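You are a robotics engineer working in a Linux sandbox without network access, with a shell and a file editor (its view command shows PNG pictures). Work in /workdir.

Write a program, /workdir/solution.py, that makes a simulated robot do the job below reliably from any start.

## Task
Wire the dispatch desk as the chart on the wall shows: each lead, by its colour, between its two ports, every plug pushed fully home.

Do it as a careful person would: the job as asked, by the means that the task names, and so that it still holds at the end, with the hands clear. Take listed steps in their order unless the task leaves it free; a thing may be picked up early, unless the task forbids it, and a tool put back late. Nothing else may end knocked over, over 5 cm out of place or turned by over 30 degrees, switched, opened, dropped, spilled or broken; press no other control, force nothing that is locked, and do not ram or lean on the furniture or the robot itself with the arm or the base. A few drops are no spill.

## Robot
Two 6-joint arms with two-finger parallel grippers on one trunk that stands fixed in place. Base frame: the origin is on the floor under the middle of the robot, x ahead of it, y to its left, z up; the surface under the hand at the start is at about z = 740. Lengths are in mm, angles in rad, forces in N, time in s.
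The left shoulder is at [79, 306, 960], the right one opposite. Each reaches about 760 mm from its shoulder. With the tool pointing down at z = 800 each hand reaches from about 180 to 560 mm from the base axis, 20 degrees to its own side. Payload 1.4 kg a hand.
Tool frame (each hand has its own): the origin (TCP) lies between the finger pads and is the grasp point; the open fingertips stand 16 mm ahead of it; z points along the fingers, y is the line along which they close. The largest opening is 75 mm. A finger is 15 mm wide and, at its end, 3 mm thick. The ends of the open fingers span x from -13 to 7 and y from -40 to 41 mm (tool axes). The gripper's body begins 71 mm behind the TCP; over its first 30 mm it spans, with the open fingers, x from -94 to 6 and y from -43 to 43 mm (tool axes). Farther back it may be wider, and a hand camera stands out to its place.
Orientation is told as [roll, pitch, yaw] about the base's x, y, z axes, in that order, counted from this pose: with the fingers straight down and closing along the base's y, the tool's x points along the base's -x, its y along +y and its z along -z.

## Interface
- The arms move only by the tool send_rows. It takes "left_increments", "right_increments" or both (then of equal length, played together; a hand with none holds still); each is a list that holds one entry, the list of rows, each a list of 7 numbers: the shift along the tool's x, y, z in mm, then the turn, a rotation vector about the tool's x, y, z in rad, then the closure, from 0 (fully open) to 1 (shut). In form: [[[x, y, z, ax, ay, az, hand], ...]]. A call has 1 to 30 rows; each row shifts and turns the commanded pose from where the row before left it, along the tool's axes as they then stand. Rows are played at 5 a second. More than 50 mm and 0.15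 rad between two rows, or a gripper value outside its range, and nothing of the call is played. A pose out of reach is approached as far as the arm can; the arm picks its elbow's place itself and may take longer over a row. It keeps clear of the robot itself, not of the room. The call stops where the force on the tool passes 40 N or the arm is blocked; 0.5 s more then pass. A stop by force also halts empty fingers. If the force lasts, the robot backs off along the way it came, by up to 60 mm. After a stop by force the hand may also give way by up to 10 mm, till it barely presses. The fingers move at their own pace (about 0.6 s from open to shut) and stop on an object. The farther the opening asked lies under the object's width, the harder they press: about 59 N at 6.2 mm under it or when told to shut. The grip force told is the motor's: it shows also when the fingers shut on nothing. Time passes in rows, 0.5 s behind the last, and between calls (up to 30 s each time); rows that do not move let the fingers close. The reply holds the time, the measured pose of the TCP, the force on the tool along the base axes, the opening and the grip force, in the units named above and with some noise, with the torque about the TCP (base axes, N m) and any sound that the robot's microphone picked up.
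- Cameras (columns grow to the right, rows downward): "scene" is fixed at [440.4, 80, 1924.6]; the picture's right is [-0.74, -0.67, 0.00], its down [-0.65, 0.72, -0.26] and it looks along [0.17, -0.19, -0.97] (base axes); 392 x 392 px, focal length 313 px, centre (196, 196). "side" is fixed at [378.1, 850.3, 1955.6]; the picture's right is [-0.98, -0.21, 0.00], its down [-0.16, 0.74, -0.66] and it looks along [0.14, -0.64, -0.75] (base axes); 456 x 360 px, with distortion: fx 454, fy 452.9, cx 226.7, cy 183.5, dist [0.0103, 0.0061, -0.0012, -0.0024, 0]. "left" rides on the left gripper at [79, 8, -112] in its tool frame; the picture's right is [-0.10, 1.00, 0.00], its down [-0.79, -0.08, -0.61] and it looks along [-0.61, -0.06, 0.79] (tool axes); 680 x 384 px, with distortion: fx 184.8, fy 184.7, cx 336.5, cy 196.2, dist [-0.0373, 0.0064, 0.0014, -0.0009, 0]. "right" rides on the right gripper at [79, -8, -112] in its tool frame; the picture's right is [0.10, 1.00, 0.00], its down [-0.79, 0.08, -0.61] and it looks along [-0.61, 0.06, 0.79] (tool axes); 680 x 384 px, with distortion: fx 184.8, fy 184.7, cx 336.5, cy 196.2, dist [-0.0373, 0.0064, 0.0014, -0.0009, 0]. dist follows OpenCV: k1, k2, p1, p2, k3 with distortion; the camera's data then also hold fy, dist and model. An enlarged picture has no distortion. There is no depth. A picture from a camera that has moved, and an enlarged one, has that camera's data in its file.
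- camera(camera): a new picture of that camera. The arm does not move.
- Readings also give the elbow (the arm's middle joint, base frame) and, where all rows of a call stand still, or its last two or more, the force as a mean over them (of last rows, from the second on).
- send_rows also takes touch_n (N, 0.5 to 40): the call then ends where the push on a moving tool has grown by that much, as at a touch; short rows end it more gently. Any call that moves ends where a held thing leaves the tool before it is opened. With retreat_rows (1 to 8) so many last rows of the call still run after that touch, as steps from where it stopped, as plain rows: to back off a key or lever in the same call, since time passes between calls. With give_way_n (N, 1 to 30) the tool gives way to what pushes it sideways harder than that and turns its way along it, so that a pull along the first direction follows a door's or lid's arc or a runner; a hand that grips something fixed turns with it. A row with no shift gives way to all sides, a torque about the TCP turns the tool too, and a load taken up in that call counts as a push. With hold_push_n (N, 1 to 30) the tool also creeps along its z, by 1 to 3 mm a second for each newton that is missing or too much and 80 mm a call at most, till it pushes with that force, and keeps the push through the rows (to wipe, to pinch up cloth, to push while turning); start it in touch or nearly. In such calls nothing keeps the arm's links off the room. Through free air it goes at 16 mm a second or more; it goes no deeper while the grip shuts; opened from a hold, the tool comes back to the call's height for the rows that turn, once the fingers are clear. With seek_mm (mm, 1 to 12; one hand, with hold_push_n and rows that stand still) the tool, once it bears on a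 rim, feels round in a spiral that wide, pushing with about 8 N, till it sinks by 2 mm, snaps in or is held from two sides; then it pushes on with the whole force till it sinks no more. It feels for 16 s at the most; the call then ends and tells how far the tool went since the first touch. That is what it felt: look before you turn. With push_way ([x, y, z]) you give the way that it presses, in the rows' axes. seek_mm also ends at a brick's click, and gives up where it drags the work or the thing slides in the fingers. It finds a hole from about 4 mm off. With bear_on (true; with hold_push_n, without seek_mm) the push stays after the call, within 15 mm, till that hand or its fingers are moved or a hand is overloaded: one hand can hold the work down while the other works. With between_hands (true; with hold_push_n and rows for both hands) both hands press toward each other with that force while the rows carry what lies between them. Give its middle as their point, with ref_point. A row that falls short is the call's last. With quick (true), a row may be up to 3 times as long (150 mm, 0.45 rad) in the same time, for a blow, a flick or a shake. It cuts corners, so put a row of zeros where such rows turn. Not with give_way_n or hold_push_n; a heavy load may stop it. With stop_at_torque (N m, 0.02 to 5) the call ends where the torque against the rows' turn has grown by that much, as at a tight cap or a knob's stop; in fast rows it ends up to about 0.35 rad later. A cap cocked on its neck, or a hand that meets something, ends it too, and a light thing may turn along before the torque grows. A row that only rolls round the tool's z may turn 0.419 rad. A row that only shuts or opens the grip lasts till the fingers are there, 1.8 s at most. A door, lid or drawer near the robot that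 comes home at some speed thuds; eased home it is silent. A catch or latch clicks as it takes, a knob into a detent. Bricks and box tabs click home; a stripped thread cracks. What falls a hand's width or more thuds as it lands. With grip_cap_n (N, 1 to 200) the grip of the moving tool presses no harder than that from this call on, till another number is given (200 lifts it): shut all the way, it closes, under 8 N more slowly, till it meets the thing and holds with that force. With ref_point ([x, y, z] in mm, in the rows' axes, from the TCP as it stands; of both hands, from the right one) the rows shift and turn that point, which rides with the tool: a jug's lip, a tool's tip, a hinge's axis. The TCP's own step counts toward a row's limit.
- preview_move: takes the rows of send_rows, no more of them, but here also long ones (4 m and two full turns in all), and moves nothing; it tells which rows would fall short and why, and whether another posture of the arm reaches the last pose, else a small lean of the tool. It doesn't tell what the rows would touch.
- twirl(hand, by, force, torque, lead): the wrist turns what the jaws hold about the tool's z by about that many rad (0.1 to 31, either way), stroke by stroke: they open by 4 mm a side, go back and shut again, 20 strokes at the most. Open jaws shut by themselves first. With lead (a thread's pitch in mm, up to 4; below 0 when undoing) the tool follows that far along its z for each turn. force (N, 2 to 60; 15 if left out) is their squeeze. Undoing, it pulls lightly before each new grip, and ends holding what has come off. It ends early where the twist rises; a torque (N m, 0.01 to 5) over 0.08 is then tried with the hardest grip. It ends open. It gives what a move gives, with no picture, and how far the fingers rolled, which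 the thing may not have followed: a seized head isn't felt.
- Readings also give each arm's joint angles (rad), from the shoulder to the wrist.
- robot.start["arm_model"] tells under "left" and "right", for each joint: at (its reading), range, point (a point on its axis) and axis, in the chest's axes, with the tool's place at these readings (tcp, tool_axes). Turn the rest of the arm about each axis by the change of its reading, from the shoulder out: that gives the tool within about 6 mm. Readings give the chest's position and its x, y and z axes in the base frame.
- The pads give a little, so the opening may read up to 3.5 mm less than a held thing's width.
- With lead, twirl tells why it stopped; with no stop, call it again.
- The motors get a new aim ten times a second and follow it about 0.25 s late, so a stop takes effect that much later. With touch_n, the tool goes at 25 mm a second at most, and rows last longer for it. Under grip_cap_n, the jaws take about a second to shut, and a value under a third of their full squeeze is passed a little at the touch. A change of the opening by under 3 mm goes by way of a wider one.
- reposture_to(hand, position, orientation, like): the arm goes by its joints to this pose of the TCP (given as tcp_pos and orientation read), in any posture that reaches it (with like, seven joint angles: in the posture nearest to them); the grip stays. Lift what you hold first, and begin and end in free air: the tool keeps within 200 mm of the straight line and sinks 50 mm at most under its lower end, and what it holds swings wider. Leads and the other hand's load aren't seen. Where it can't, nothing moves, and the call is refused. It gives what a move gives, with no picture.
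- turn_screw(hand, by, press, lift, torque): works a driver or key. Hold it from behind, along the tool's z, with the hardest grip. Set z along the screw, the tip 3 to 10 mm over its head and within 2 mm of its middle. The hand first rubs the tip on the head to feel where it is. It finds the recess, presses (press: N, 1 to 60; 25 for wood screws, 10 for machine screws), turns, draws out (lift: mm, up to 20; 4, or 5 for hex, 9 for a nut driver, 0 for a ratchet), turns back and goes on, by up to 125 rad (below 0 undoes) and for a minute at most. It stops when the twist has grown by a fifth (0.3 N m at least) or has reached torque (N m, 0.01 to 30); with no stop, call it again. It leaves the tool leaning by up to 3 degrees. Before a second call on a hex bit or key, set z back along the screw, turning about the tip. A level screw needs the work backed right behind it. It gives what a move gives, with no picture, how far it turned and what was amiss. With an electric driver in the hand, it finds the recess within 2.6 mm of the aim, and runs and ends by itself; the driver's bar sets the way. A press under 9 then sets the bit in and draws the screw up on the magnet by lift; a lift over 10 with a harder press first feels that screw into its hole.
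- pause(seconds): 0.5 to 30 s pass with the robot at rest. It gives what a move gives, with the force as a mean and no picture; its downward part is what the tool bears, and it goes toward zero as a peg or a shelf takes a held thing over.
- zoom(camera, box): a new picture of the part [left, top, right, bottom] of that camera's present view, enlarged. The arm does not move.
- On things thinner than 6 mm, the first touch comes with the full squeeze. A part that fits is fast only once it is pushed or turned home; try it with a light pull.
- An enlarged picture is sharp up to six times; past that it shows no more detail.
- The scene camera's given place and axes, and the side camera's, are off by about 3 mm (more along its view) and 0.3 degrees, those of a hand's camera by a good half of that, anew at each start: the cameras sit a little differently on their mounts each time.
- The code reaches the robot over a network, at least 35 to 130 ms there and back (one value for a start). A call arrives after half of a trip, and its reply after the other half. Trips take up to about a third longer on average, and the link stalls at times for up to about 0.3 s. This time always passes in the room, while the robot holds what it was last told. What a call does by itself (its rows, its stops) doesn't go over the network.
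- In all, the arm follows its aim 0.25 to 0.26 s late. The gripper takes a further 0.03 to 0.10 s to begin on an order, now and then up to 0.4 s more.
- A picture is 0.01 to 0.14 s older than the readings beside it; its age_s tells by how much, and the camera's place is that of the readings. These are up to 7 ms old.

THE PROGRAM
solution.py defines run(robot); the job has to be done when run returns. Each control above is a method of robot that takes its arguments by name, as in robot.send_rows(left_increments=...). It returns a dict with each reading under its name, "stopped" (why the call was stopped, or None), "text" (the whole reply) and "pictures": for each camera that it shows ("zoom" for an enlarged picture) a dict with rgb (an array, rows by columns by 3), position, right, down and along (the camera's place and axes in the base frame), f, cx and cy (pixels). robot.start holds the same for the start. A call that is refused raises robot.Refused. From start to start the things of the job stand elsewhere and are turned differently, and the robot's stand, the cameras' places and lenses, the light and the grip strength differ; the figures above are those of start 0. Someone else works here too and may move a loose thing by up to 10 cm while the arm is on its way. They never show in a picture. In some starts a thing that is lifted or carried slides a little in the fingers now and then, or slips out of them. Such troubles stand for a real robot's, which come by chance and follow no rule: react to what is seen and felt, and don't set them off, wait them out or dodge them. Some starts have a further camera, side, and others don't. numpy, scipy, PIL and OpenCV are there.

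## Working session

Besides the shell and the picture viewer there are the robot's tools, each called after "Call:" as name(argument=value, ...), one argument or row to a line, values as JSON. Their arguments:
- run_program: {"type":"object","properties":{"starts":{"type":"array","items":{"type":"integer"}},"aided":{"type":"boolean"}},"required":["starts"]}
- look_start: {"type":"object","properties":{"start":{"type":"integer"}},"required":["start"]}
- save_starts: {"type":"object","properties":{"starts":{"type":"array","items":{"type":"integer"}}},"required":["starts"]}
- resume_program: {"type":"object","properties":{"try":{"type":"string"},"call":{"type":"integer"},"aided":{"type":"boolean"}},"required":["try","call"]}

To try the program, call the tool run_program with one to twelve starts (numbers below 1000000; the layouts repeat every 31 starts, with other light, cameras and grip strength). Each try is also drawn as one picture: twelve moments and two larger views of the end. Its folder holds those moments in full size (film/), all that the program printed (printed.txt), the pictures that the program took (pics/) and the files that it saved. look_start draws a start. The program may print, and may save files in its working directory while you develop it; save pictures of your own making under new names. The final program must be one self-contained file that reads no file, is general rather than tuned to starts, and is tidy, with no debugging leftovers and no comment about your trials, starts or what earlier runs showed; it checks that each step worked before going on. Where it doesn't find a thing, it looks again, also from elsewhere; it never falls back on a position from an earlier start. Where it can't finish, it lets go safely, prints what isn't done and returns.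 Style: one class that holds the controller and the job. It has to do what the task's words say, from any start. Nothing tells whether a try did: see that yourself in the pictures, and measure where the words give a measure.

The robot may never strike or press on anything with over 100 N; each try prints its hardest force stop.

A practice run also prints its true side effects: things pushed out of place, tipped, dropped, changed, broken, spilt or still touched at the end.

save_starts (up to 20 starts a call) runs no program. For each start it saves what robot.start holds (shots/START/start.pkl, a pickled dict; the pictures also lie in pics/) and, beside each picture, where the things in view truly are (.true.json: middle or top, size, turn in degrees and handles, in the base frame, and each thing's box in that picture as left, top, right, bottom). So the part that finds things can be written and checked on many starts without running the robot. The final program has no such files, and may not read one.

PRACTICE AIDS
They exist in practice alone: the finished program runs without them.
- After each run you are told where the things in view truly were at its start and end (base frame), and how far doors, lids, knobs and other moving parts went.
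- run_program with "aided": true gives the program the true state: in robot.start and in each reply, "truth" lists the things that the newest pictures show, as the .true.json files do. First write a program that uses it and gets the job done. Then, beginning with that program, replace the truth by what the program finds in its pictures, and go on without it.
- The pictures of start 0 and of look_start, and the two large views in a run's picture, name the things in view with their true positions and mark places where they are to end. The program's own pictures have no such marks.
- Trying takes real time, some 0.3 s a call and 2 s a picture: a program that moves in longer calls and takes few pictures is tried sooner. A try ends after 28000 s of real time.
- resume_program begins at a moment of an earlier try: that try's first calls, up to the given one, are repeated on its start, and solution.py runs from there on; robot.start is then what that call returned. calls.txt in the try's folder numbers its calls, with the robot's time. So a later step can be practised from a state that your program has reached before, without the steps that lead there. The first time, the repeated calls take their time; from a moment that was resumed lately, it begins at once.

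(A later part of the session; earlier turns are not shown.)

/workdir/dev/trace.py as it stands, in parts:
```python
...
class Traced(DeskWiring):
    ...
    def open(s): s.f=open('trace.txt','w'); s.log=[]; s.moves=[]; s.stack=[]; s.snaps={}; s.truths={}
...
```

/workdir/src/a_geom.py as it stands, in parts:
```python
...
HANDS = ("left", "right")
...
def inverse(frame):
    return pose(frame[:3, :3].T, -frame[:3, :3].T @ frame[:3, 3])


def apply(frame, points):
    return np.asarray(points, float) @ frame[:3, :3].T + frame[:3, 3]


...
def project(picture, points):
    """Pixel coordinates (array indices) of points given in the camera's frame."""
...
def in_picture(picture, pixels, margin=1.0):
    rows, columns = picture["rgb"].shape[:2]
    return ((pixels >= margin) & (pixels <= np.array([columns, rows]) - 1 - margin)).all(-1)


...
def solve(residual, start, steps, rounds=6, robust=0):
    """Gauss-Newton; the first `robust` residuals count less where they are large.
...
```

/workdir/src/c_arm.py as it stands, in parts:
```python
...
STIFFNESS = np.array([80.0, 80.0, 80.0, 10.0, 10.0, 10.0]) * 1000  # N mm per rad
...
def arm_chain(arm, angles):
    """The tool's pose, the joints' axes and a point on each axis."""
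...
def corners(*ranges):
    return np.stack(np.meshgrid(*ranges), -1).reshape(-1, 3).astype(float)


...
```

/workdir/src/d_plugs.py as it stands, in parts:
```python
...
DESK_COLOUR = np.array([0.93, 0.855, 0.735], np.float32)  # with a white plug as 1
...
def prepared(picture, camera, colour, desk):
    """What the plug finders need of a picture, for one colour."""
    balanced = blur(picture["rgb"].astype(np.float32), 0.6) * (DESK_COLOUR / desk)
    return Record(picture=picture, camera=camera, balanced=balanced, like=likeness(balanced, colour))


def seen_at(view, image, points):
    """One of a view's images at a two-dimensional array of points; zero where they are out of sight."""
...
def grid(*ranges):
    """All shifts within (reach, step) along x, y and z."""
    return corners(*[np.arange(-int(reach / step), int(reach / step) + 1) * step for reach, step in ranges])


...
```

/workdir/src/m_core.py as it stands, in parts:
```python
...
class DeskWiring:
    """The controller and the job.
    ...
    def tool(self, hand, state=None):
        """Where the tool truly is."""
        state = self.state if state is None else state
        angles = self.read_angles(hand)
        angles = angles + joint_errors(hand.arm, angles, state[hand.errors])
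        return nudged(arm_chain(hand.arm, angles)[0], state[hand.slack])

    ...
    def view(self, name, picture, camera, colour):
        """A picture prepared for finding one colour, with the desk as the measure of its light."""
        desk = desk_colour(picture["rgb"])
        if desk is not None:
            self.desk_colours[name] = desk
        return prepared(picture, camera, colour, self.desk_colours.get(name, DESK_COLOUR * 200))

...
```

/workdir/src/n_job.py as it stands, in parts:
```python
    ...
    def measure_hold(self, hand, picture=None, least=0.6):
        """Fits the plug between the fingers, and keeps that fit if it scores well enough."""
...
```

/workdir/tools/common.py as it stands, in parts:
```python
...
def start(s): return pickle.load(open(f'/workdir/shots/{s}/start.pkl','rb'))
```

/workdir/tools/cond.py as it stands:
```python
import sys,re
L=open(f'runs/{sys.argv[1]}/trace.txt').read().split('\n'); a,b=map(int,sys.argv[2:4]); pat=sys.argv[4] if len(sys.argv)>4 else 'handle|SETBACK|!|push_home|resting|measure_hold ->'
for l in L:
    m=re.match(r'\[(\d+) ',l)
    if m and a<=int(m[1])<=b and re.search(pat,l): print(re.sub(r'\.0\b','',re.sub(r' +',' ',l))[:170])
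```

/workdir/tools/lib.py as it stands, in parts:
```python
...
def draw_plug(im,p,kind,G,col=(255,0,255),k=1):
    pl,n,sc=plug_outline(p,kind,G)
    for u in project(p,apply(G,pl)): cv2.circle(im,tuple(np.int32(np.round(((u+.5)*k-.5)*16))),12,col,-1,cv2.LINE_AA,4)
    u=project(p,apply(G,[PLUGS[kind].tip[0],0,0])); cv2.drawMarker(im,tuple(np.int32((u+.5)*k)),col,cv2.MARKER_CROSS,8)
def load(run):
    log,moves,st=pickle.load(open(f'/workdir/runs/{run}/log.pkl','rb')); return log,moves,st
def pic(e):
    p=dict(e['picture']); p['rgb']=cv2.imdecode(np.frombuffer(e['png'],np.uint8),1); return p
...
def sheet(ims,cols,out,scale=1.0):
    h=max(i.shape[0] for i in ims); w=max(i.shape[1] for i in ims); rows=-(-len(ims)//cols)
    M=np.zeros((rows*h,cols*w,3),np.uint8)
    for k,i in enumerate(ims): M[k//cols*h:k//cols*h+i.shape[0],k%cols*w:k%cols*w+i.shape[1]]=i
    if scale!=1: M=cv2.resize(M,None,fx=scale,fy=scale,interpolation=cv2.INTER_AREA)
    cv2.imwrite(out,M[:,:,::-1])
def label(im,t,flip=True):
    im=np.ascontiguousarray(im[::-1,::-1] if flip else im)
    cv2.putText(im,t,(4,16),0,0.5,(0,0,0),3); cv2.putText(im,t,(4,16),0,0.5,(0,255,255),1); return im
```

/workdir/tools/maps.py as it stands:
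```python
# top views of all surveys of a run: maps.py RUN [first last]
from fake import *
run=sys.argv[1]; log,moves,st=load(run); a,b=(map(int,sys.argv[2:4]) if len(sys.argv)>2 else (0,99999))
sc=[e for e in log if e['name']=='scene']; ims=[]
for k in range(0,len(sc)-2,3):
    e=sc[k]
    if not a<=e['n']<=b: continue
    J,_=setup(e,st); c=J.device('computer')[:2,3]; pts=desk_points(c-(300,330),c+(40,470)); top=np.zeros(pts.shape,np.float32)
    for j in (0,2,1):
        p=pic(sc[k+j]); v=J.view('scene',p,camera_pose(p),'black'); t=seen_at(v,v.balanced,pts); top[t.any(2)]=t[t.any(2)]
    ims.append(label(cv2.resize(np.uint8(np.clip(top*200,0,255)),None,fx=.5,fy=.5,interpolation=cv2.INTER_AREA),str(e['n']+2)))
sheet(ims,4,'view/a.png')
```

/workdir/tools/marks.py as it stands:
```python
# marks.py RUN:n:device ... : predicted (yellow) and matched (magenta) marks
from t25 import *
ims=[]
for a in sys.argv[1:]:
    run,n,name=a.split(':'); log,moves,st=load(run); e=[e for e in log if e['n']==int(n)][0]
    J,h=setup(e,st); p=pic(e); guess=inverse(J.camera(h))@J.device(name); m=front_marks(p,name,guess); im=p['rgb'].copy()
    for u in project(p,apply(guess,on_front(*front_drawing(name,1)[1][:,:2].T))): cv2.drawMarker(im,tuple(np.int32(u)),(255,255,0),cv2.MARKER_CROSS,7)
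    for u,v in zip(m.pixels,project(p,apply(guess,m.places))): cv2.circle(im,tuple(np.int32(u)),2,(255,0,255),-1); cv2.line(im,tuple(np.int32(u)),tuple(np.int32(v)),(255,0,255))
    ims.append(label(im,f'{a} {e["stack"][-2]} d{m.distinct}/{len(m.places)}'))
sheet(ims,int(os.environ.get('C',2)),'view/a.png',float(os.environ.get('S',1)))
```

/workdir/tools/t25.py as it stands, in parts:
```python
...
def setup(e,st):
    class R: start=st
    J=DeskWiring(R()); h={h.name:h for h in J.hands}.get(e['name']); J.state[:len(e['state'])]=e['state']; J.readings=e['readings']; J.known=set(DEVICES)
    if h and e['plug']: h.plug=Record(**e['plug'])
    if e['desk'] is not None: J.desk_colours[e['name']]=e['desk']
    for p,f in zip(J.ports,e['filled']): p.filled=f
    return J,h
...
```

```bash
cd /workdir && python tools/cond.py 014_start5 495 545 'look_at_port|aim ->|feed|look_at_lying|grip|F 13' | cut -c1-200; cat tools/t25.py | head -20; cat tools/pics.py; python tools/pics.py 014_start5 501 503 507 591 597 549
```

```text
[499 734] grip -> 0 12.8 z 1.1 [-1.4, 1.7, 6.3] 
[503 741] look_at_port -> True [-52.4 36.3 24.1] [ 460.5 -270.5 0. ] TRUE [395, -232, 804] yaw 0 tilt 91 dev [550, -265] 0 
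[507 746] look_at_port -> True [-7.1 0.8 3.3] [ 459.8 -270.6 0.1] TRUE [439, -268, 783] yaw 0 tilt 92 dev [550, -265] 0 
[510 750] aim -> [0. 0. 0.4] [-4.1 -0.4 1.2] [-0.7, -0.3, 1.2] TRUE [443, -269, 781] yaw 0 tilt 91 cpu 1
[512 752] feed -> [ 1.3 0.1 -3.3] [-1.7, 0.8, 0.4] TRUE [448, -268, 777] yaw 0 tilt 91 dev [550, -265] 0 
[516 756] press -> F 13 [ 2.7 -1.4 -3.3] [ 0.4 -0.3 0.1] [-9.4, 0.4, 3.8] TRUE [448, -269, 776] yaw 1 tilt 91 dev [550, -265] 0 
[523 764] look_at_port -> True [-54.8 31.2 24.9] [ 459.8 -270.5 0.1] TRUE [392, -237, 806] yaw 1 tilt 88 dev [550, -265] 0 
[527 769] look_at_port -> True [-10.2 0.9 3.1] [ 459. -270.7 0. ] TRUE [436, -268, 784] yaw 1 tilt 89 dev [550, -265] 0 
[532 774] aim -> [0. 0. 1.] [-2.6 -0.2 2.1] [-0.7, -0.5, 0.2] TRUE [444, -270, 782] yaw 1 tilt 89 cpu 1
[534 777] feed -> [ 1.2 0.2 -1.5] [-1.6, 0, 0.3] TRUE [448, -269, 779] yaw 1 tilt 88 dev [550, -265] 0 
[538 780] press -> F 13 [ 3.1 -1.6 -1.5] [ 0.1 -0.1 -0.1] [-9.6, 1.9, 6.2] TRUE [448, -269, 778] yaw 1 tilt 88 dev [550, -265] 0 
[545 789] look_at_port -> True [-53.4 30.9 24.3] [ 459. -270.6 0. ] TRUE [393, -238, 805] yaw 1 tilt 89 dev [550, -265] 0 
from lib import *
def setup(e,st):
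    class R: start=st
    J=DeskWiring(R()); h={h.name:h for h in J.hands}.get(e['name']); J.state[:len(e['state'])]=e['state']; J.readings=e['readings']; J.known=set(DEVICES)
    if h and e['plug']: h.plug=Record(**e['plug'])
    if e['desk'] is not None: J.desk_colours[e['name']]=e['desk']
    for p,f in zip(J.ports,e['filled']): p.filled=f
    return J,h
if __name__=='__main__':
    ims=[];seen={}
    for s in (1,3):
        log,moves,st=load(f'011_start{s}')
        for e in log:
            if e['stack'][-1:]==['measure_hold']:
                k=(e['plug']['colour'],e['plug']['kind'],'first' if e['stack'][-2]=='handle' else e['port']['device'])
                if k in seen or (k[2]!='first' and k[0]!='black'): continue
                seen[k]=1; J,h=setup(e,st); p=pic(e); q=J.measure_hold(h,p); im=p['rgb'].copy(); draw_plug(im,p,k[1],h.plug.in_camera)
                ims.append(label(im[40:340,190:490],f"{s} {e['n']} {k[0]} {k[2]} {q:.2f}"))
    sheet(ims,4,'view/a.png')
from lib import *
log,moves,st=load(sys.argv[1]); ns=list(map(int,sys.argv[2:])) 
sheet([label(pic(e)['rgb'],f"{e['n']} {e['name']} {e['stack'][-1]}") for e in log if e['n'] in ns or (not ns and e['stack'][-1]=='find_devices')],3,'view/a.png',float(os.environ.get('S',0.7)))
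```

View /workdir/view/a.png

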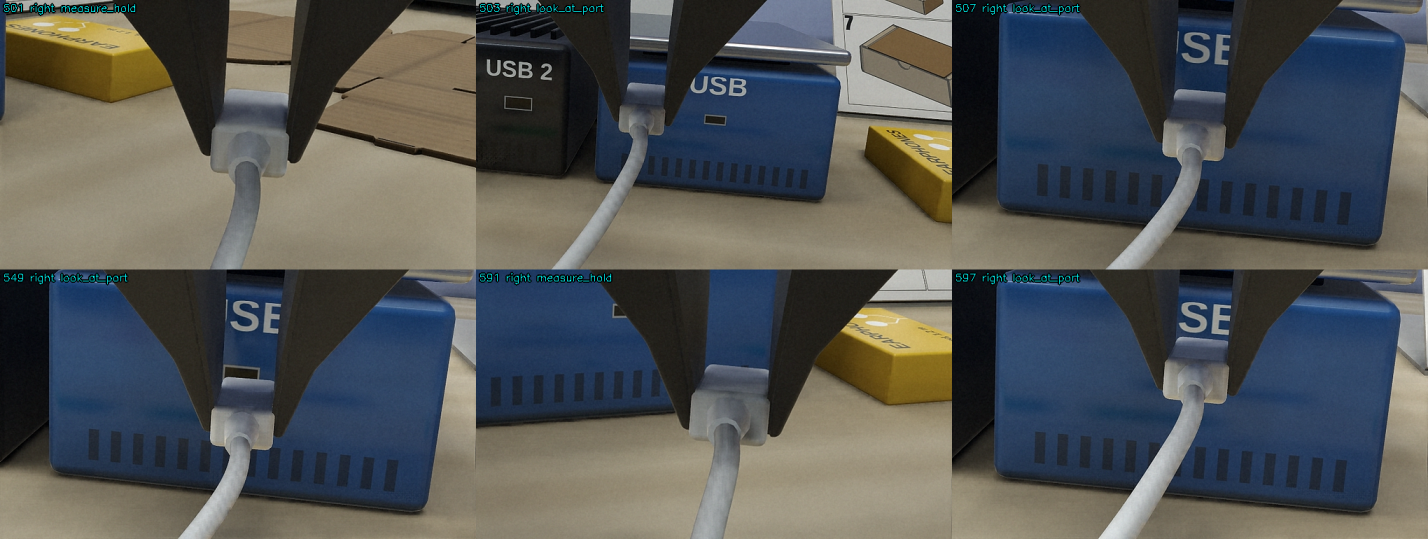

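```bash
cd /workdir && for r in 013_start3 013_start1 013_start2 014_start6 014_start4 014_start5; do echo $r; awk '/handle /{on=($0~/white scale/)} on&&/(aim ->|feed ->|push_home|measure_hold)/' runs/$r/trace.txt | sed 's/  */ /g' | cut -c1-150 | head -28; done
```

```text
013_start3
[301 454] measure_hold -> 0.91 [ 23. 0.1 -11.3 -0.3 -0. 0.3] 
[307 465] measure_hold -> 0.45 [ 22.9 0. -11.2 -0.3 -0. 0.2] 
[310 468] aim -> [0. 0. 0.] [-4.5 0.2 1.6] [-1.5, -0.6, 0.4] TRUE [496.0, -370.0, 781.0] yaw -3.0 tilt 93 
[312 471] feed -> [ 1.1 0.4 -1.1] [-5.9, 0.9, 3.8] TRUE [502.0, -370.0, 779.0] yaw -3.0 tilt 92 dev [603.0, -374.0] -3.0 
[317 475] push_home -> True 
013_start1
013_start2
014_start6
014_start4
014_start5
[501 736] measure_hold -> 0.73 [ 25.9 -0. -13.7 -0. 2.6 -0.7] 
[507 746] measure_hold -> 0.71 [ 25.6 -0.3 -14.9 -0. 2.6 -0.7] 
[510 750] aim -> [0. 0. 0.4] [-4.1 -0.4 1.2] [-0.7, -0.3, 1.2] TRUE [443.0, -269.0, 781.0] yaw 0.0 tilt 91 cpu 1.0
[512 752] feed -> [ 1.3 0.1 -3.3] [-1.7, 0.8, 0.4] TRUE [448.0, -268.0, 777.0] yaw 0.0 tilt 91 dev [550.0, -265.0] 0.0 
[517 756] push_home -> False 
[521 761] measure_hold -> 0.69 [ 25.6 -0.6 -14.4 -0. -0.3 -1.3] 
[527 769] measure_hold -> 0.7 [ 25.6 -0.9 -14.4 -0. -0.3 -1.3] 
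[532 774] aim -> [0. 0. 1.] [-2.6 -0.2 2.1] [-0.7, -0.5, 0.2] TRUE [444.0, -270.0, 782.0] yaw 1.0 tilt 89 cpu 1.0
[534 777] feed -> [ 1.2 0.2 -1.5] [-1.6, 0.0, 0.3] TRUE [448.0, -269.0, 779.0] yaw 1.0 tilt 88 dev [550.0, -265.0] 0.0 
[539 781] push_home -> False 
[543 786] measure_hold -> 0.42 [ 25.6 -0.9 -14.4 -0. -0.3 -1.3] 
[549 794] measure_hold -> 0.94 [ 25.5 -1.1 -14.4 -0. -0.3 -1.3] 
[555 800] aim -> [ 0. 0. -1.3] [-2.2 -0.5 -0.5] [0.0, 0.2, -0.1] TRUE [445.0, -269.0, 780.0] yaw 1.0 tilt 89 
[557 803] feed -> [ 1.1 0.1 -2.3] [-1.7, 0.1, 0.1] TRUE [448.0, -269.0, 778.0] yaw 1.0 tilt 88 dev [550.0, -265.0] 0.0 
[562 807] push_home -> False 
[591 851] measure_hold -> 0.68 [ 25.9 0.6 -21.8 -0. 2.3 0. ] 
[597 859] measure_hold -> 0.77 [ 25.9 0.6 -21.8 0. 2.3 0. ] 
[599 862] aim -> [0. 1.3 0.6] [-5.6 1.1 2.2] [-0.8, 0.1, 0.1] TRUE [438.0, -268.0, 790.0] yaw -1.0 tilt 87 
[602 866] feed -> [ 4.5 1. -2.7] [-2.9, 0.7, 0.6] TRUE [448.0, -268.0, 786.0] yaw 0.0 tilt 86 dev [550.0, -265.0] 0.0 
[607 870] push_home -> False 
[611 874] measure_hold -> 0.49 [ 25.9 0.6 -21.8 0. 2.3 0. ] 
[617 882] measure_hold -> 0.91 [ 25.8 0.5 -21.8 0. 2.3 0. ] 
[619 885] aim -> [ 0. -1.3 0.6] [-5.5 -1.5 1.8] [-1.7, 0.6, -0.3] TRUE [438.0, -271.0, 790.0] yaw 0.0 tilt 87 
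[622 889] feed -> [ 4.5 -1.4 -3.3] [-2.4, -0.5, 0.2] TRUE [448.0, -271.0, 785.0] yaw 0.0 tilt 86 dev [550.0, -265.0] 0.0 
[627 893] push_home -> False 
[631 898] measure_hold -> 0.5 [ 25.8 0.5 -21.8 0. 2.3 0. ] 
[637 905] measure_hold -> 0.83 [ 25.8 0.4 -21.8 0. 2.3 0. ] 
[644 913] aim -> [0. 0. 0.4] [-3.1 0.8 0.7] [0.4, 1.1, 0.2] TRUE [441.0, -269.0, 789.0] yaw 0.0 tilt 87 
```

```bash
cd /workdir && python tools/marks.py 014_start5:503:scale 014_start5:507:scale 014_start5:549:scale 014_start5:597:scale
```

```text
(no output)
```

View /workdir/view/a.png

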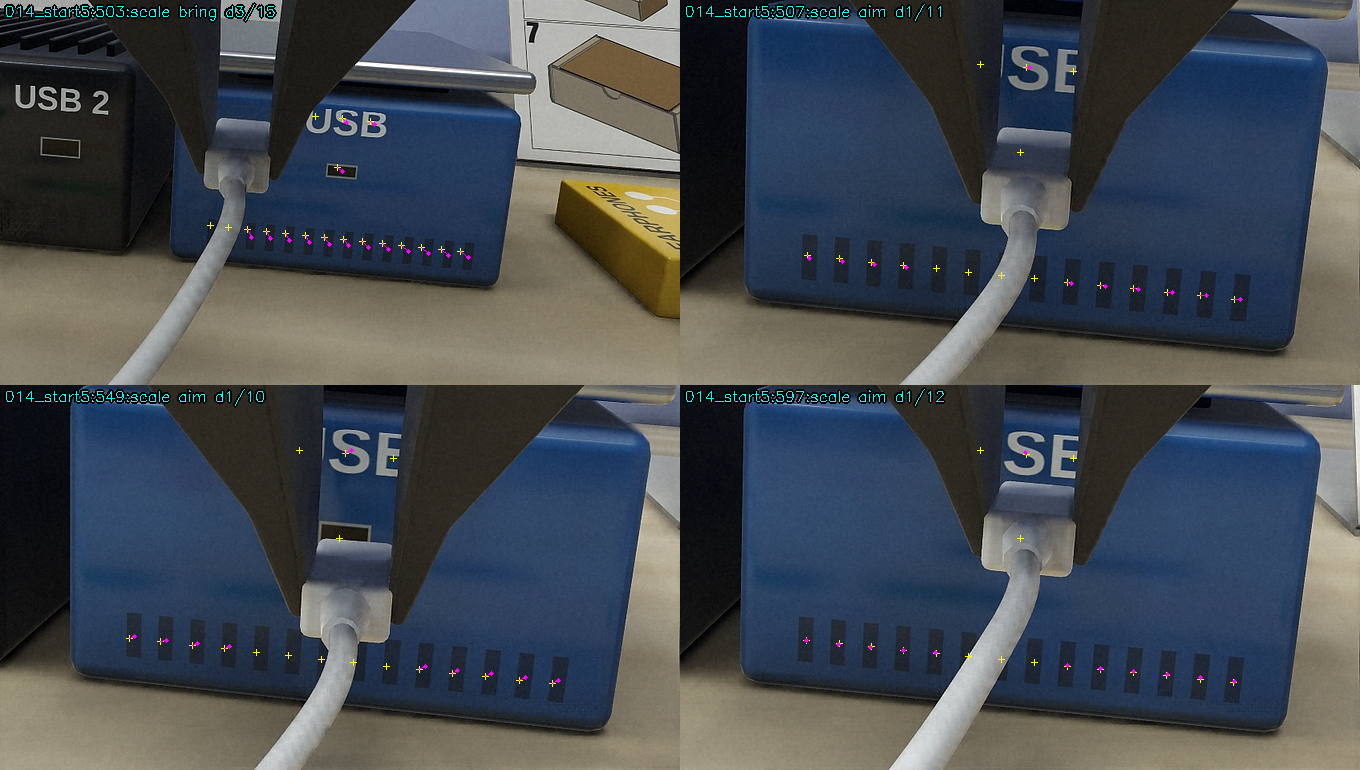

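```bash
cd /workdir && cat > tools/hf.py <<'EOF'
# hf.py RUN:n ... : in-hand prior (yellow) and fit (magenta)
from t25 import *
ims=[]
for a in sys.argv[1:]:
    run,n=a.split(':'); log,moves,st=load(run); e=[e for e in log if e['n']==int(n)][0]
    J,h=setup(e,st); p=pic(e); im=p['rgb'].copy(); draw_plug(im,p,h.plug.kind,h.plug.in_camera,(255,255,0))
    q=J.measure_hold(h,p,-9); draw_plug(im,p,h.plug.kind,h.plug.in_camera)
    ims.append(label(im[:,140:540],f'{a} {q:.2f} m{J.state[h.mount][:3].round(1)}'))
sheet(ims,int(os.environ.get('C',3)),'view/a.png',float(os.environ.get('S',1)))
EOF
python tools/hf.py 014_start5:501 014_start5:591 013_start3:301; for r in 013_start0 013_start1 013_start2 013_start3 014_start4 014_start5 014_start6 014_start7; do echo $r $(awk '/handle /{h=$6 $4} /measure_hold/{for(i=1;i<=NF;i++) if($i=="->") printf "%s:%s ", substr(h,3,1) substr($0,0,0) substr(h,index(h,",")+1,1), $(i+1)}' runs/$r/trace.txt); done
```

```text
013_start0 ry:0.88 ry:0.83 ry:0.84 ry:0.97 ly:0.95 ly:0.95 lg:0.97 lg:0.98 rg:0.99 rg:0.9 rb:0.94 rb:0.77 rb:1.0 rb:0.87
013_start1 lg:0.96 lg:0.96 lg:0.99 lg:0.9 lg:0.95 lg:0.84 lg:0.83 lg:0.95 lb:0.94 lb:1.0 lb:0.67 lb:0.42 lb:1.0 ly:0.83 ly:0.7 ly:0.8 ly:0.74 ly:0.78 ly:0.75 ly:0.76 ly:0.72 ly:0.79 ly:0.76 ly:0.81 ly:0.81 ly:0.88
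013_start2 rg:0.99 lg:0.98 lg:0.97 lg:0.97 lg:0.95 lg:1.0 lg:1.0 ry:0.97 ry:0.88 ry:0.83 ly:0.82 ly:0.8 rb:0.96 rb:0.96 rb:0.9 rb:0.92 rb:0.99 lb:0.94 lb:1.0 lb:1.0 lb:0.87 rr:1.0 rr:1.0 rr:0.97 rr:0.91
013_start3 lg:0.97 lg:0.98 rg:0.95 rg:0.98 ry:0.85 ry:0.88 ry:0.81 ry:0.83 rb:0.98 rb:1.0 rb:1.0 rb:0.61 rr:0.99 rr:1.0 lr:1.0 lr:1.0 rw:0.91 rw:0.45 rw:0.4 rw:0.73 rw:0.8 rw:0.72
014_start4 ry:1.9 ry:2.11 ry:1.69 ry:2.12 ry:1.69 ry:2.15 ry:1.6 ry:1.69 ry:1.46 ry:1.8 ry:1.47 ry:1.79 rb:1.31 rb:1.06 rb:1.28 rb:1.05 rb:1.07 rb:0.96 rb:0.91 rb:0.82 rb:0.72 rb:0.99 rb:0.97 rb:0.81 lb:0.17 lb:0.01 lb:0.28 lb:0.33 lb:0.28 lb:0.12 rb:1.27 rb:0.77 ry:1.59 ry:2.16 lr:0.6 lr:1.74 lr:0.95 lr:1.15
014_start5 ry:1.91 ry:1.98 ly:1.44 ly:1.92 lg:1.24 lg:1.4 lg:1.1 lg:1.96 rb:0.75 rb:0.98 lb:0.35 lb:0.07 lb:0.08 lb:0.02 rr:0.95 rr:1.75 lr:0.83 lr:1.54 lr:1.01 lr:1.78 rw:0.73 rw:0.71 rw:0.69 rw:0.7 rw:0.42 rw:0.94 rw:0.68 rw:0.77 rw:0.49 rw:0.91 rw:0.5 rw:0.83 rw:0.71 rw:1.02 rw:0.5
014_start6 rg:1.87 rg:2.0 rg:2.03 rg:1.99 rb:1.46 rb:0.51 rb:1.24 rb:0.84 ry:1.74 ry:1.97 ly:0.7 rr:1.6 rr:1.66 rr:1.5 rr:1.79
014_start7 lb:1.6 lb:0.41 lb:1.02 lb:1.11 ly:2.07 ly:1.6 rw:1.11 rw:1.26 rw:1.73 rw:1.33 rw:1.81 rw:1.35
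```

View /workdir/view/a.png

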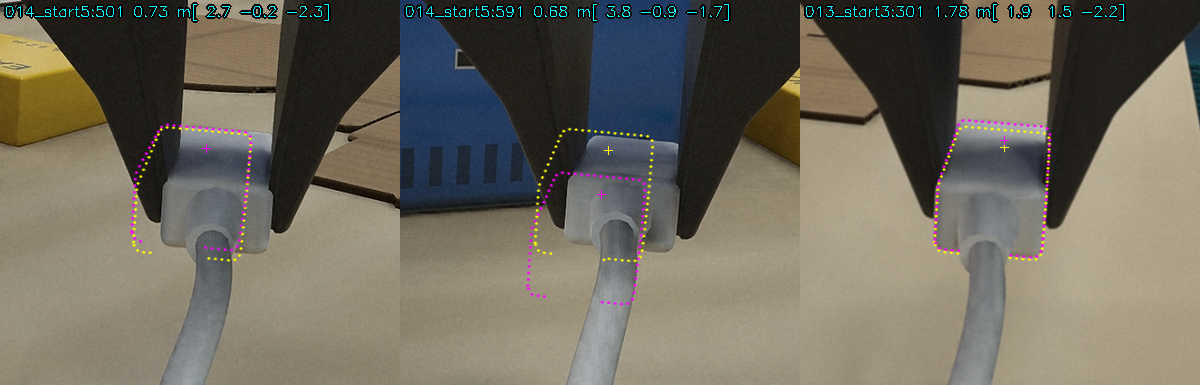

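```bash
cd /workdir && cat > tools/t38.py <<'EOF'
from t25 import *
ims=[]
for run in ('014_start5','014_start7','013_start3'):
    log,moves,st=load(run); cnt={}
    for e in log:
        if e['name']=='scene' or e['stack'][-1] not in('look_at_lying','measure_hold'): continue
        J,h=setup(e,st); p=pic(e); op=e['readings'][h.name+'_opening']
        v=Record(picture=p,camera=h.camera)
        if not in_picture(p,project(p,apply(inverse(h.camera),[[7,op/2+8,2],[7,-op/2-8,2]]))).all(): continue
        k=(h.name,e['stack'][-1]); cnt[k]=cnt.get(k,0)+1
        if cnt[k]>1: continue
        z,y=np.meshgrid(np.arange(-8,26,0.125),np.arange(-32,32,0.125),indexing='ij')
        im=seen_at(v,p['rgb'],np.stack([7+0*y,y,z],-1))
        for s in(1,-1):
            for yy,zz in((op/2,16.7),(op/2+3,16.7),(op/2+3+.28*20,-3.3)): cv2.circle(im,(int((s*yy+32)*8),int((zz+8)*8)),2,(255,0,255),-1)
        ims.append(label(im,f"{run} {e['n']} {h.name} {op}",False))
sheet(ims,3,'view/a.png',0.9)
EOF
python tools/t38.py
```

```text
(no output)
```

View /workdir/view/a.png

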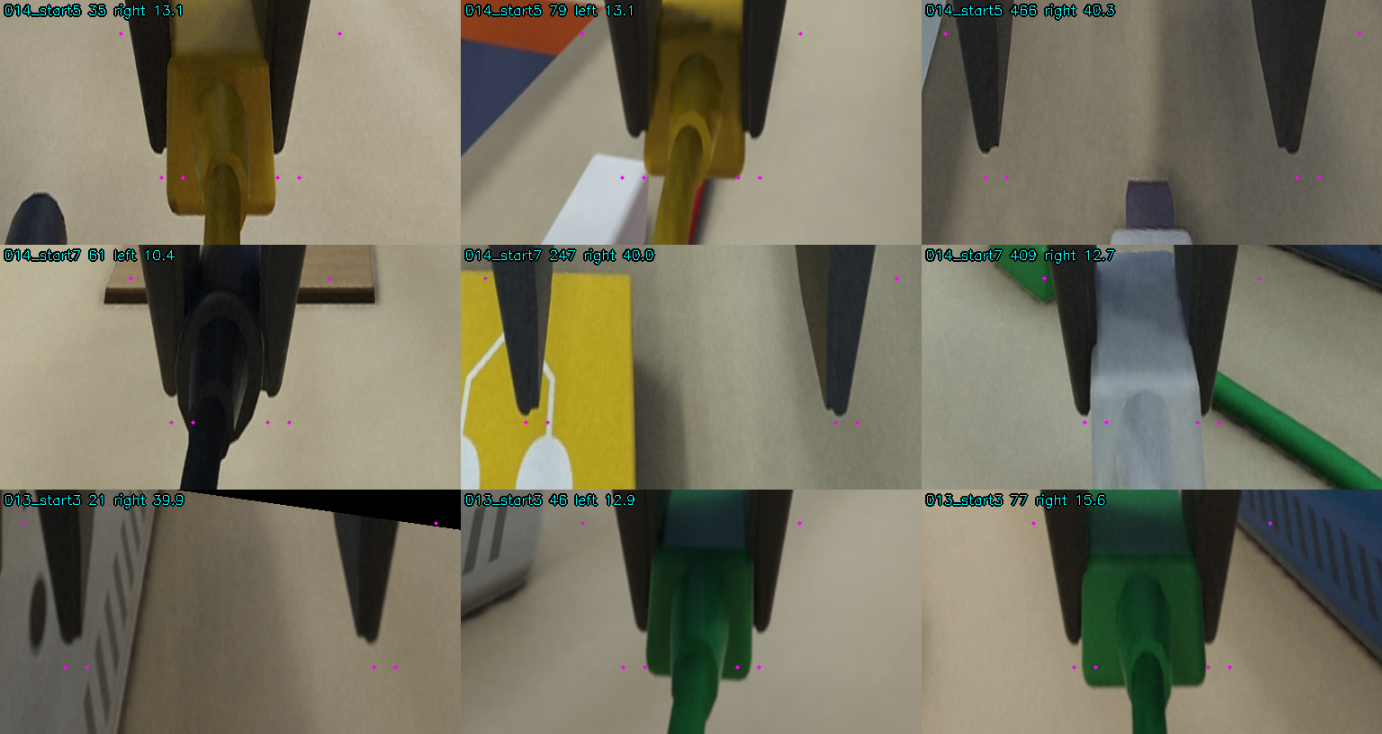

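```bash
cd /workdir && ls shots | wc -l && cat > tools/t39.py <<'EOF'
from t25 import *
np.set_printoptions(precision=2,suppress=True,linewidth=200)
def find_fingertip(view, opening, side):
    backs = np.arange(1.5, 13, 1.5)[:, None]
    tip = np.array([5.0, side * (opening / 2 + 1.5), 16.7])
    places = tip + np.vstack([(0, 1.3, 0) + backs * (0, 0.165, -1), (0, -1.5, 0) + backs * (-1, 0, -0.1),
                              corners(0, np.linspace(-0.6, 0.8, 6), 0)]) * (1, side, 1)
    normals = np.repeat([(0, side, 0), (0, -side, 0), (1, 0, 0.3)], (8, 8, 6), axis=0)
    shifts = grid((8, 0.2), (7, 0.2), (0, 1))
    shade = np.log(view.balanced.max(-1) + 0.05)
    scores = np.mean([np.tanh(seen_at(view, shade, places + step * normals + shifts[:, None])
                              - seen_at(view, shade, places - step * normals + shifts[:, None]))
                      for step in (0.35, 0.9)], axis=(0, 2))
    return scores.max(), tip, tip + shifts[scores.argmax()]
R=[]
for f in sorted(glob.glob('shots/*/start.pkl')):
    st=pickle.load(open(f,'rb'))
    class Rb: start=st
    J=DeskWiring(Rb())
    for h in J.hands:
        v=prepared(h.lens,h.camera,'black',DESK_COLOUR*200); r=[find_fingertip(v,st[h.name+'_opening'],s) for s in(1,-1)]
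        R.append([h.side,r[0][0],r[1][0],*(r[0][2]-r[0][1])[:2],*(r[1][2]-r[1][1])[:2]])
R=np.array(R)
for s in(1,-1):
    g=R[(R[:,0]==s)&(R[:,1:3].min(1)>0.25)]; print(len(g),np.median(g,0),g.std(0))
for run in ('014_start5','014_start7','013_start3','014_start4'):
    log,moves,st=load(run)
    for name in HANDS:
      out=[]
      for e in log:
        if e['name']!=name: continue
        J,h=setup(e,st); p=pic(e); op=e['readings'][h.name+'_opening']
        if not in_picture(p,project(p,apply(inverse(h.camera),[[0,op/2+8,2],[0,-op/2-8,2]]))).all() or e['stack'][-1] not in('look_at_lying','measure_hold'): continue
        v=J.view(name,p,h.camera,'black'); r=[find_fingertip(v,op,s) for s in(1,-1)]
        out.append([op,r[0][0],r[1][0],*(r[0][2]-r[0][1])[:2],*(r[1][2]-r[1][1])[:2]])
      print(run,name); print(np.array(out)[:6])
EOF
python tools/t39.py
```

```text
31
31 [ 1.    0.57  0.52 -2.    1.2  -1.8  -0.8 ] [0.   0.07 0.06 1.42 1.25 1.44 1.23]
30 [-1.    0.54  0.51 -0.1   1.   -0.4  -0.4 ] [0.   0.08 0.07 1.22 1.25 1.21 1.1 ]
014_start5 left
[[13.1   0.77  0.67 -1.4   0.4  -1.4   0.  ]
 [12.8   0.66  0.41 -1.4   0.4  -1.6  -0.4 ]
 [15.8   0.7   0.49 -1.4   0.6  -1.6  -0.6 ]
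 [10.6   0.49  0.57 -1.4   0.6  -1.4   0.  ]
 [10.6   0.35  0.5  -1.4   0.6  -1.4   0.  ]
 [10.2   0.36  0.27  1.6  -0.8   2.2   0.  ]]
014_start5 right
[[13.1   0.56  0.82 -3.2   0.2  -0.4  -2.2 ]
 [10.6   0.52  0.54 -0.2  -1.6  -0.2  -1.6 ]
 [10.2   0.65  0.66 -0.4  -1.4  -0.2  -2.  ]
 [40.3   0.68  0.71 -0.2  -1.8  -0.2  -1.6 ]
 [12.8   0.66  0.78 -0.4  -1.4  -0.2  -1.8 ]
 [12.8   0.52  0.74 -1.   -1.   -0.2  -1.6 ]]
014_start7 left
[[10.4   0.5   0.58 -0.4  -1.   -0.2  -1.8 ]
 [10.4   0.43  0.55 -0.4  -1.    0.   -1.6 ]
 [13.    0.76  0.48 -0.4  -1.2  -3.6  -3.8 ]]
014_start7 right
[[40.    0.69  0.82  1.2  -1.    1.2  -1.4 ]
 [40.    0.71  0.81  1.2  -1.    1.2  -1.4 ]
 [40.    0.71  0.71  1.2  -1.    0.8  -1.6 ]
 [40.    0.71  0.79  1.2  -1.    1.2  -1.4 ]
 [40.    0.8   0.69  1.2  -1.    1.2  -1.4 ]
 [40.    0.77  0.64  1.2  -1.    1.2  -1.4 ]]
013_start3 left
[[12.9   0.65  0.55 -1.    1.6  -1.2   0.8 ]
 [10.6   0.69  0.5  -1.    1.6  -1.2   0.8 ]]
013_start3 right
[[15.6   0.6   0.67 -0.4  -1.   -0.2  -1.4 ]
 [12.9   0.62  0.75 -0.2  -1.    0.   -1.4 ]
 [12.9   0.45  0.65 -0.2  -1.2  -0.2  -1.4 ]
 [10.6   0.65  0.69 -0.2  -1.4  -0.2  -1.4 ]
 [10.6   0.64  0.4  -0.2  -1.4   3.2   3.2 ]
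 [10.3   0.58  0.7  -0.2  -1.2  -0.2  -1.4 ]]
014_start4 left
[[10.6   0.57  0.43 -2.6   1.6  -2.6   1.  ]
 [10.6   0.44  0.41  5.2  -3.   -2.8   1.  ]
 [10.6   0.44  0.41  5.2  -3.   -2.8   1.  ]
 [10.6   0.29  0.27 -0.6   2.   -8.    1.2 ]
 [10.3   0.67  0.5  -2.4   1.4  -5.    0.  ]]
014_start4 right
[[13.2   0.57  0.72 -0.6  -0.2  -0.4  -0.8 ]
 [13.2   0.52  0.72 -1.2   0.2  -0.4  -0.8 ]
 [13.2   0.53  0.72 -1.2   0.2  -0.4  -0.8 ]
 [13.7   0.56  0.79 -3.2   1.2  -0.6  -1.  ]
 [13.4   0.54  0.75 -3.4   1.4  -0.4  -1.  ]
 [13.4   0.54  0.75 -3.4   1.4  -0.4  -1.  ]]
```

```bash
cd /workdir && cat > tools/desc2.py <<'EOF'
from t25 import *
for run in sys.argv[1:]:
    log,moves,st=load(run); J,_=setup(log[0],st); H={h.name:h for h in J.hands}; line=''; last=-9
    for n,name,stack,aim,read,F,rows,op in moves:
        if 'descend' not in stack: continue
        h=H[name]; tool,axes,pts=arm_chain(h.arm,read); Jm=np.hstack([np.cross(axes,apply(tool,(0,0,16))-pts),axes])
        W=np.linalg.solve(Jm,STIFFNESS*(aim-read)); lag=tool[2,3]-arm_chain(h.arm,aim)[0][2,3]
        if n!=last+1: 
            if line: print(line)
            line=f"{run[-1]}:{n} {stack[2][:4]} r{np.hypot(*(tool[:2,3]-h.arm.base[:2])):.0f}"; z0=tool[2,3]
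        line+=f" |{tool[2,3]-z0:.0f} {-W[2]:.1f} {F[2]:.0f}"; last=n
    print(line)
EOF
python tools/desc2.py 014_start5 014_start7 | head -44
```

```text
5:26 take r426 |0 -0.3 2 |-11 -0.6 1 |-14 0.2 0 |-18 0.2 0 |-19 2.6 3 |-20 5.7 6 |-19 2.9 1
5:62 take r521 |0 1.1 1 |-9 1.1 0 |-15 1.4 0 |-20 1.3 -0 |-21 1.4 -0 |-25 1.2 1 |-25 2.4 2 |-25 1.4 1
5:72 take r519 |0 0.9 0 |0 2.2 1 |-4 1.7 0 |-8 1.3 0 |-8 1.0 1
5:105 take r557 |0 0.4 0 |-11 0.3 1 |-14 1.1 0 |-21 0.8 -1 |-24 1.4 0 |-24 2.8 2 |-24 1.5 1
5:115 lay_ r578 |0 0.8 0 |-9 0.3 0 |-13 0.4 0 |-14 1.1 1 |-15 2.0 2 |-15 1.1 2
5:130 take r339 |0 0.4 2 |-10 1.8 1 |-18 1.4 1 |-21 1.4 -0 |-23 2.4 1 |-26 2.9 1 |-27 4.9 4 |-26 2.6 2
5:171 take r580 |0 1.0 1 |-7 1.7 -0 |-12 1.5 0 |-19 0.9 -0 |-22 1.3 1 |-24 2.0 1 |-24 3.2 2 |-21 1.5 1
5:181 take r582 |0 0.1 0 |-0 1.2 1 |-1 2.0 2 |-0 1.0 -0
5:195 take r334 |0 0.6 1 |-12 -0.1 1 |-17 1.2 0 |-22 0.8 1 |-23 2.6 4 |-23 5.0 5 |-23 2.7 2
5:205 lay_ r305 |0 0.3 0 |-5 -0.2 -0 |-9 -0.1 0 |-10 2.1 2 |-10 5.2 6 |-10 2.7 4
5:219 take r523 |0 1.3 1 |-11 1.6 -0 |-17 1.6 0 |-22 1.4 -0 |-26 1.5 1 |-27 2.5 1 |-27 4.2 4 |-27 1.7 0
5:257 take r477 |0 0.8 1 |-11 1.0 0 |-16 1.0 0 |-20 0.6 -0 |-22 1.5 2 |-22 3.4 4 |-22 1.8 1
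5:297 take r615 |0 1.7 0 |-13 1.4 0 |-23 1.0 0 |-25 1.3 1 |-31 0.6 1 |-31 1.9 2 |-31 1.0 0
5:355 take r411 |0 2.4 1 |-14 2.2 0 |-20 0.9 2 |-22 0.9 1 |-23 3.0 3 |-23 2.1 2
5:378 lay_ r505 |0 1.0 1 |-8 1.0 0 |-10 1.1 0 |-11 2.0 2 |-12 3.2 3 |-11 1.6 2
5:394 take r361 |0 2.0 0 |-14 0.9 1 |-17 2.5 0 |-21 2.9 1 |-26 1.7 0 |-27 5.8 4 |-28 11.2 9 |-28 5.8 7
5:431 take r417 |0 0.7 1 |-11 1.5 -0 |-18 2.8 2 |-24 2.1 0 |-26 2.1 1 |-28 3.1 0 |-28 5.4 3 |-28 2.2 2
5:467 take r204 |0 -0.3 0 |-11 1.8 1 |-19 -2.1 0 |-23 -1.0 1 |-24 5.6 6 |-24 14.5 14 |-24 8.8 10
5:477 lay_ r267 |0 1.5 0 |-6 1.0 1 |-10 0.2 0 |-13 0.8 3 |-13 4.5 6 |-13 3.3 4
5:491 take r260 |0 0.5 0 |-13 -1.7 -1 |-17 -1.1 0 |-20 -1.2 1 |-24 -0.7 3 |-24 4.3 4 |-25 7.9 9 |-24 4.0 4
5:566 lay_ r287 |0 -0.6 -0 |-4 0.2 0 |-8 -0.2 0 |-10 0.7 3 |-10 3.5 4 |-10 2.0 3
5:582 take r286 |0 4.6 0 |-13 3.6 0 |-21 2.0 -1 |-24 2.1 1 |-26 7.2 6 |-26 14.9 14 |-26 7.4 6
5:656 lay_ r301 |0 -0.0 0 |-6 -0.6 -0 |-10 -1.9 1 |-12 0.1 1 |-16 -0.7 0 |-17 1.8 0 |-17 3.2 5 |-17 4.7 4 |-17 5.8 6 |-18 6.5 7 |-17 4.1 6
5:677 take r292 |0 2.7 -0 |-12 3.1 -0 |-19 0.3 1 |-22 -0.2 1 |-23 7.2 7 |-24 16.2 16 |-24 9.0 10
7:52 take r587 |0 0.0 1 |-9 0.9 1 |-19 0.6 -0 |-22 0.6 1 |-25 0.9 2 |-25 2.1 1 |-25 1.0 1
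7:85 desc r490 |0 1.5 2 |-10 2.9 3 |-14 5.3 5 |-14 1.3 2
7:97 desc r483 |0 0.3 -0 |-8 1.9 2 |-20 1.0 -0 |-22 2.1 2 |-26 1.5 1 |-26 2.7 2 |-26 1.3 1
7:117 desc r480 |0 0.2 1 |-10 1.8 1 |-16 1.9 1 |-20 1.8 1 |-23 1.8 1 |-25 2.5 2 |-25 1.2 2
7:147 take r318 |0 1.6 1 |-11 1.3 0 |-17 2.2 1 |-21 2.4 0 |-26 1.7 1 |-26 5.0 4 |-26 3.3 2
7:186 take r556 |0 1.0 1 |-10 1.8 -0 |-16 1.6 1 |-21 1.1 0 |-24 1.6 1 |-25 2.3 3 |-25 1.1 2
7:248 take r480 |0 0.8 0 |-10 0.6 0 |-16 0.5 -0 |-19 0.6 0 |-23 0.3 0 |-25 0.6 0 |-31 0.2 -0
7:264 take r479 |0 -0.7 1 |-4 0.5 0 |-13 -0.4 -0 |-15 0.2 2 |-20 -0.4 -1 |-23 -0.2 0 |-26 -0.1 -0 |-27 0.1 0
7:281 take r474 |0 -1.8 -0 |-4 -0.8 1 |-8 0.1 -0 |-12 0.4 1 |-18 -0.3 0 |-20 0.2 0 |-25 -0.3 1
7:297 take r483 |0 -0.6 1 |-7 0.1 -0 |-12 0.4 0 |-14 0.5 1 |-18 0.1 0 |-21 0.1 0 |-24 -0.1 0
7:306 take r483 |0 -0.3 0 |-3 -0.5 -1 |-5 0.4 -1 |-12 -1.2 -0
7:329 take r406 |0 1.2 1 |-13 0.9 2 |-18 1.2 0 |-21 1.1 -0 |-26 0.9 -1 |-29 1.0 -0 |-30 2.4 4 |-30 1.8 3
7:354 take r480 |0 -1.6 -0 |-1 1.3 0 |-10 0.5 0 |-13 0.5 1 |-17 0.4 0 |-20 0.5 0 |-24 0.5 1 |-24 0.7 1 |-26 0.6 -0
7:372 take r476 |0 -0.1 0 |-11 0.3 1 |-17 0.7 -0 |-20 1.0 -0 |-23 1.2 1 |-24 2.3 2 |-24 1.1 1
7:382 lay_ r540 |0 -0.4 -0 |-6 0.1 0 |-11 -0.5 0 |-12 0.1 1 |-14 0.9 0 |-14 2.3 3 |-13 0.5 2
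7:397 take r316 |0 1.1 0 |-12 0.5 -0 |-17 0.4 0 |-21 0.8 2 |-25 -0.2 -1 |-27 1.7 1 |-30 2.2 2 |-30 3.8 4 |-30 5.5 6 |-30 3.5 3
7:471 lay_ r326 |0 0.8 0 |-5 1.1 1 |-5 4.4 4 |-5 7.0 7 |-5 2.9 3
7:486 take r531 |0 -15.3 -0 |-10 13.2 0 |-24 -0.5 -1 |-24 -2.9 1 |-25 -2.9 2 |-25 -1.9 1 |-25 1.2 2
7:496 lay_ r523 |0 -0.3 -0 |-6 -0.8 0 |-11 -0.4 -0 |-13 0.3 2 |-13 1.5 3 |-13 1.0 2
7:510 take r511 |0 -1.2 0 |-10 -0.6 1 |-19 -0.7 -0 |-23 0.2 -0 |-25 0.7 2 |-25 1.7 2 |-25 1.0 2
```

```bash
cd /workdir && python tools/cond.py 014_start7 360 700 'handle|SETBACK|!|push_home|resting|find_dev|look_at_port' | cut -c1-210; echo; python tools/cond.py 014_start6 0 700 'handle|SETBACK|!|push_home|resting' | cut -c1-130
```

```text
[363 629] SETBACK the fingers did not close on the yellow plug
[369 637] handle white scale ('left', 20, 0, 14, 0) 10 115 [ 256. -126.] -90
[380 660] resting_place -> [ 373. -155. 745.] [-40. 0. 0.] cpu 1.3
[394 682] handle white scale ('right', 40, 0, 19, 0) 10 0 [ 354. -143.] -48
[411 711] look_at_port -> True [-58.3 30.5 32.4] [ 475.5 -232.6 -7.3] TRUE [386, -185, 813] yaw 1 tilt 93 dev [550, -215] 0 
[415 715] look_at_port -> True [-13.6 0.3 7.5] [ 473.8 -232.8 -7. ] TRUE [431, -222, 787] yaw 1 tilt 93 dev [550, -215] 0 
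[425 727] push_home -> False 
[431 735] look_at_port -> True [-53.9 30. 25.2] [ 472.9 -229.6 -6.8] TRUE [391, -185, 807] yaw 1 tilt 90 dev [550, -215] 0 
[435 739] look_at_port -> True [-13.4 0.4 4.9] [ 472.9 -232.2 -7.2] TRUE [431, -222, 786] yaw 1 tilt 91 dev [550, -215] 0 
[447 752] push_home -> False 
[453 760] look_at_port -> True [-51.8 31.3 25.5] [ 471.8 -230.4 -7. ] TRUE [393, -184, 807] yaw 1 tilt 90 dev [550, -215] 0 
[457 765] look_at_port -> True [-10.1 1.3 5.3] [ 472.3 -230.8 -7.1] TRUE [434, -221, 786] yaw 1 tilt 91 dev [550, -215] 0 
[467 776] push_home -> False 
[469 778] resting_place -> [ 373. -172. 745.] [-40. 0. 0.] cpu 2.7
[477 794] SETBACK the white plug did not go into the scale
[483 801] handle white computer ('left', 20, 0, 14, 0) 10 139 [ 344. -139.] -1
[494 824] resting_place -> [ 381. -126. 745.] [0. 0. 0.] cpu 1.2
[507 845] handle white computer ('left', 20, 0, 14, 0) 10 115 [ 343. -113.] 1
[518 867] resting_place -> [ 370. -143. 745.] [-40. 0. 0.] cpu 1.3
[532 890] handle white computer ('right', 0, 0, 14, 0) 10 115 [ 324. -122.] -6
[544 911] resting_place -> [ 348. -211. 745.] [-60. 0. 0.] cpu 2.4
[558 934] handle white computer ('right', -20, 0, 14, 0) 10 125 [ 270. -156.] -9
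[570 956] resting_place -> [ 348. -211. 745.] [-60. 0. 0.] cpu 2
[584 977] handle white computer ('right', -20, 0, 19, 0) 10 154 [ 241. -134.] 31
[595 998] resting_place -> [ 337. -211. 745.] [60. 0. 0.] cpu 3.1

[23 56] handle green printer ('right', 40, 0, 19, 0) 10 14 [399. 34.] 93
[54 101] ! ['heard: snap']
[55 102] push_home -> True 
[62 112] handle black power ('right', 20, 0, 7, 0) 6 CROWDED 170 [330. 1.] 104
[79 139] SETBACK the fingers did not close on the black plug
[85 148] handle green computer ('right', 40, 0, 19, 0) 10 0 [ 403. -266.] -75
[113 186] ! ['heard: snap']
[114 187] push_home -> True 
[120 194] handle red printer ('right', 20, 0, 14, 0) 6 CROWDED 146 [328. 93.] 95
[136 220] SETBACK the fingers did not close on the red plug
[142 230] handle black computer ('right', 40, 0, 19, 0) 10 0 [ 358. -367.] -90
[169 269] ! ['heard: snap']
[170 270] push_home -> True 
[176 278] handle black power ('right', 0, 0, 14, 0) 6 CROWDED 198 [323. -3.] 77
[191 301] SETBACK the fingers did not close on the black plug
[197 310] handle black power ('left', -20, 0, 14, 0) 6 219 [322. -2.] 76
[208 329] resting_place -> [362. 17. 746.] [80. 0. 0.] cpu 1
[222 348] handle black power ('right', 40, 0, 19, 0) 10 0 [357. 10.] 71
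[254 390] ! ['heard: snap']
[255 391] push_home -> True 
[261 400] handle yellow power ('right', 40, 0, 19, 0) 10 0 [302. -14.] 100
[291 440] ! ['heard: snap']
[292 441] push_home -> True 
[298 450] handle yellow computer ('left', 40, 0, 19, 0) 10 0 [ 288. -229.] -101
[309 471] SETBACK the fingers did not close on the yellow plug
[316 482] handle yellow computer ('left', 46, 0, 19, 0) 10 54 [ 290. -229.] -102
[326 501] SETBACK the fingers did not close on the yellow plug
[333 512] handle yellow computer ('left', 40, 0, 23, 0) 10 100 [ 289. -230.] -101
[344 532] SETBACK the fingers did not close on the yellow plug
[351 543] handle yellow computer ('left', 46, 0, 19, 0) 10 150 [ 287. -229.] -102
[362 564] SETBACK the fingers did not close on the yellow plug
[369 574] handle yellow computer ('left', 40, 0, 23, 0) 10 196 [ 288. -229.] -102
[379 593] SETBACK the fingers did not close on the yellow plug
[386 604] handle yellow computer ('right', 20, 180, 14, 14) 10 217 [ 285. -229.] -103
[397 625] resting_place -> [ 317. -204. 746.] [-100. 0. 0.] cpu 1.6
[410 645] handle yellow computer ('left', 40, 0, 19, 0) 10 0 [ 315. -216.] -82
[420 664] SETBACK the fingers did not close on the yellow plug
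[427 675] handle yellow computer ('left', 46, 0, 19, 0) 10 54 [ 315. -216.] -82
[441 698] resting_place -> [ 306. -187. 746.] [-80. 0. 0.] cpu 2.1
[454 721] handle yellow computer ('left', 40, 0, 19, 0) 10 0 [ 323. -207.] -73
[464 740] SETBACK the fingers did not close on the yellow plug
[471 751] handle yellow computer ('left', 46, 0, 23, 0) 10 142 [ 320. -213.] -77
[481 770] SETBACK the fingers did not close on the yellow plug
[488 780] handle yellow computer ('left', 40, 0, 23, 0) 10 196 [ 320. -213.] -77
[498 800] SETBACK the fingers did not close on the yellow plug
[505 810] handle red power ('right', 40, 0, 19, 14) 10 111 [ 427. -242.] -66
[536 851] ! ['heard: snap']
[537 852] push_home -> True 
[543 862] handle red printer ('right', 20, 0, 23, 0) 6 CROWDED 147 [314. 66.] 103
[559 887] resting_place -> [360. 85. 746.] [100. 0. 0.] cpu 1.6
[572 907] handle red printer ('right', 40, 0, 19, 0) 10 0 [360. 82.] 76
[601 945] ! ['heard: snap']
[602 946] push_home -> True 
[608 956] handle white scale ('left', 40, 0, 14, 0) 10 125 [ 228. -229.] -92
[618 979] SETBACK the fingers did not close on the white plug
[625 990] handle white scale ('left', 46, 0, 19, 0) 10 169 [ 227. -229.] -92
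```

```bash
cd /workdir && python tools/maps.py 014_start6
```

```text
(no output)
```

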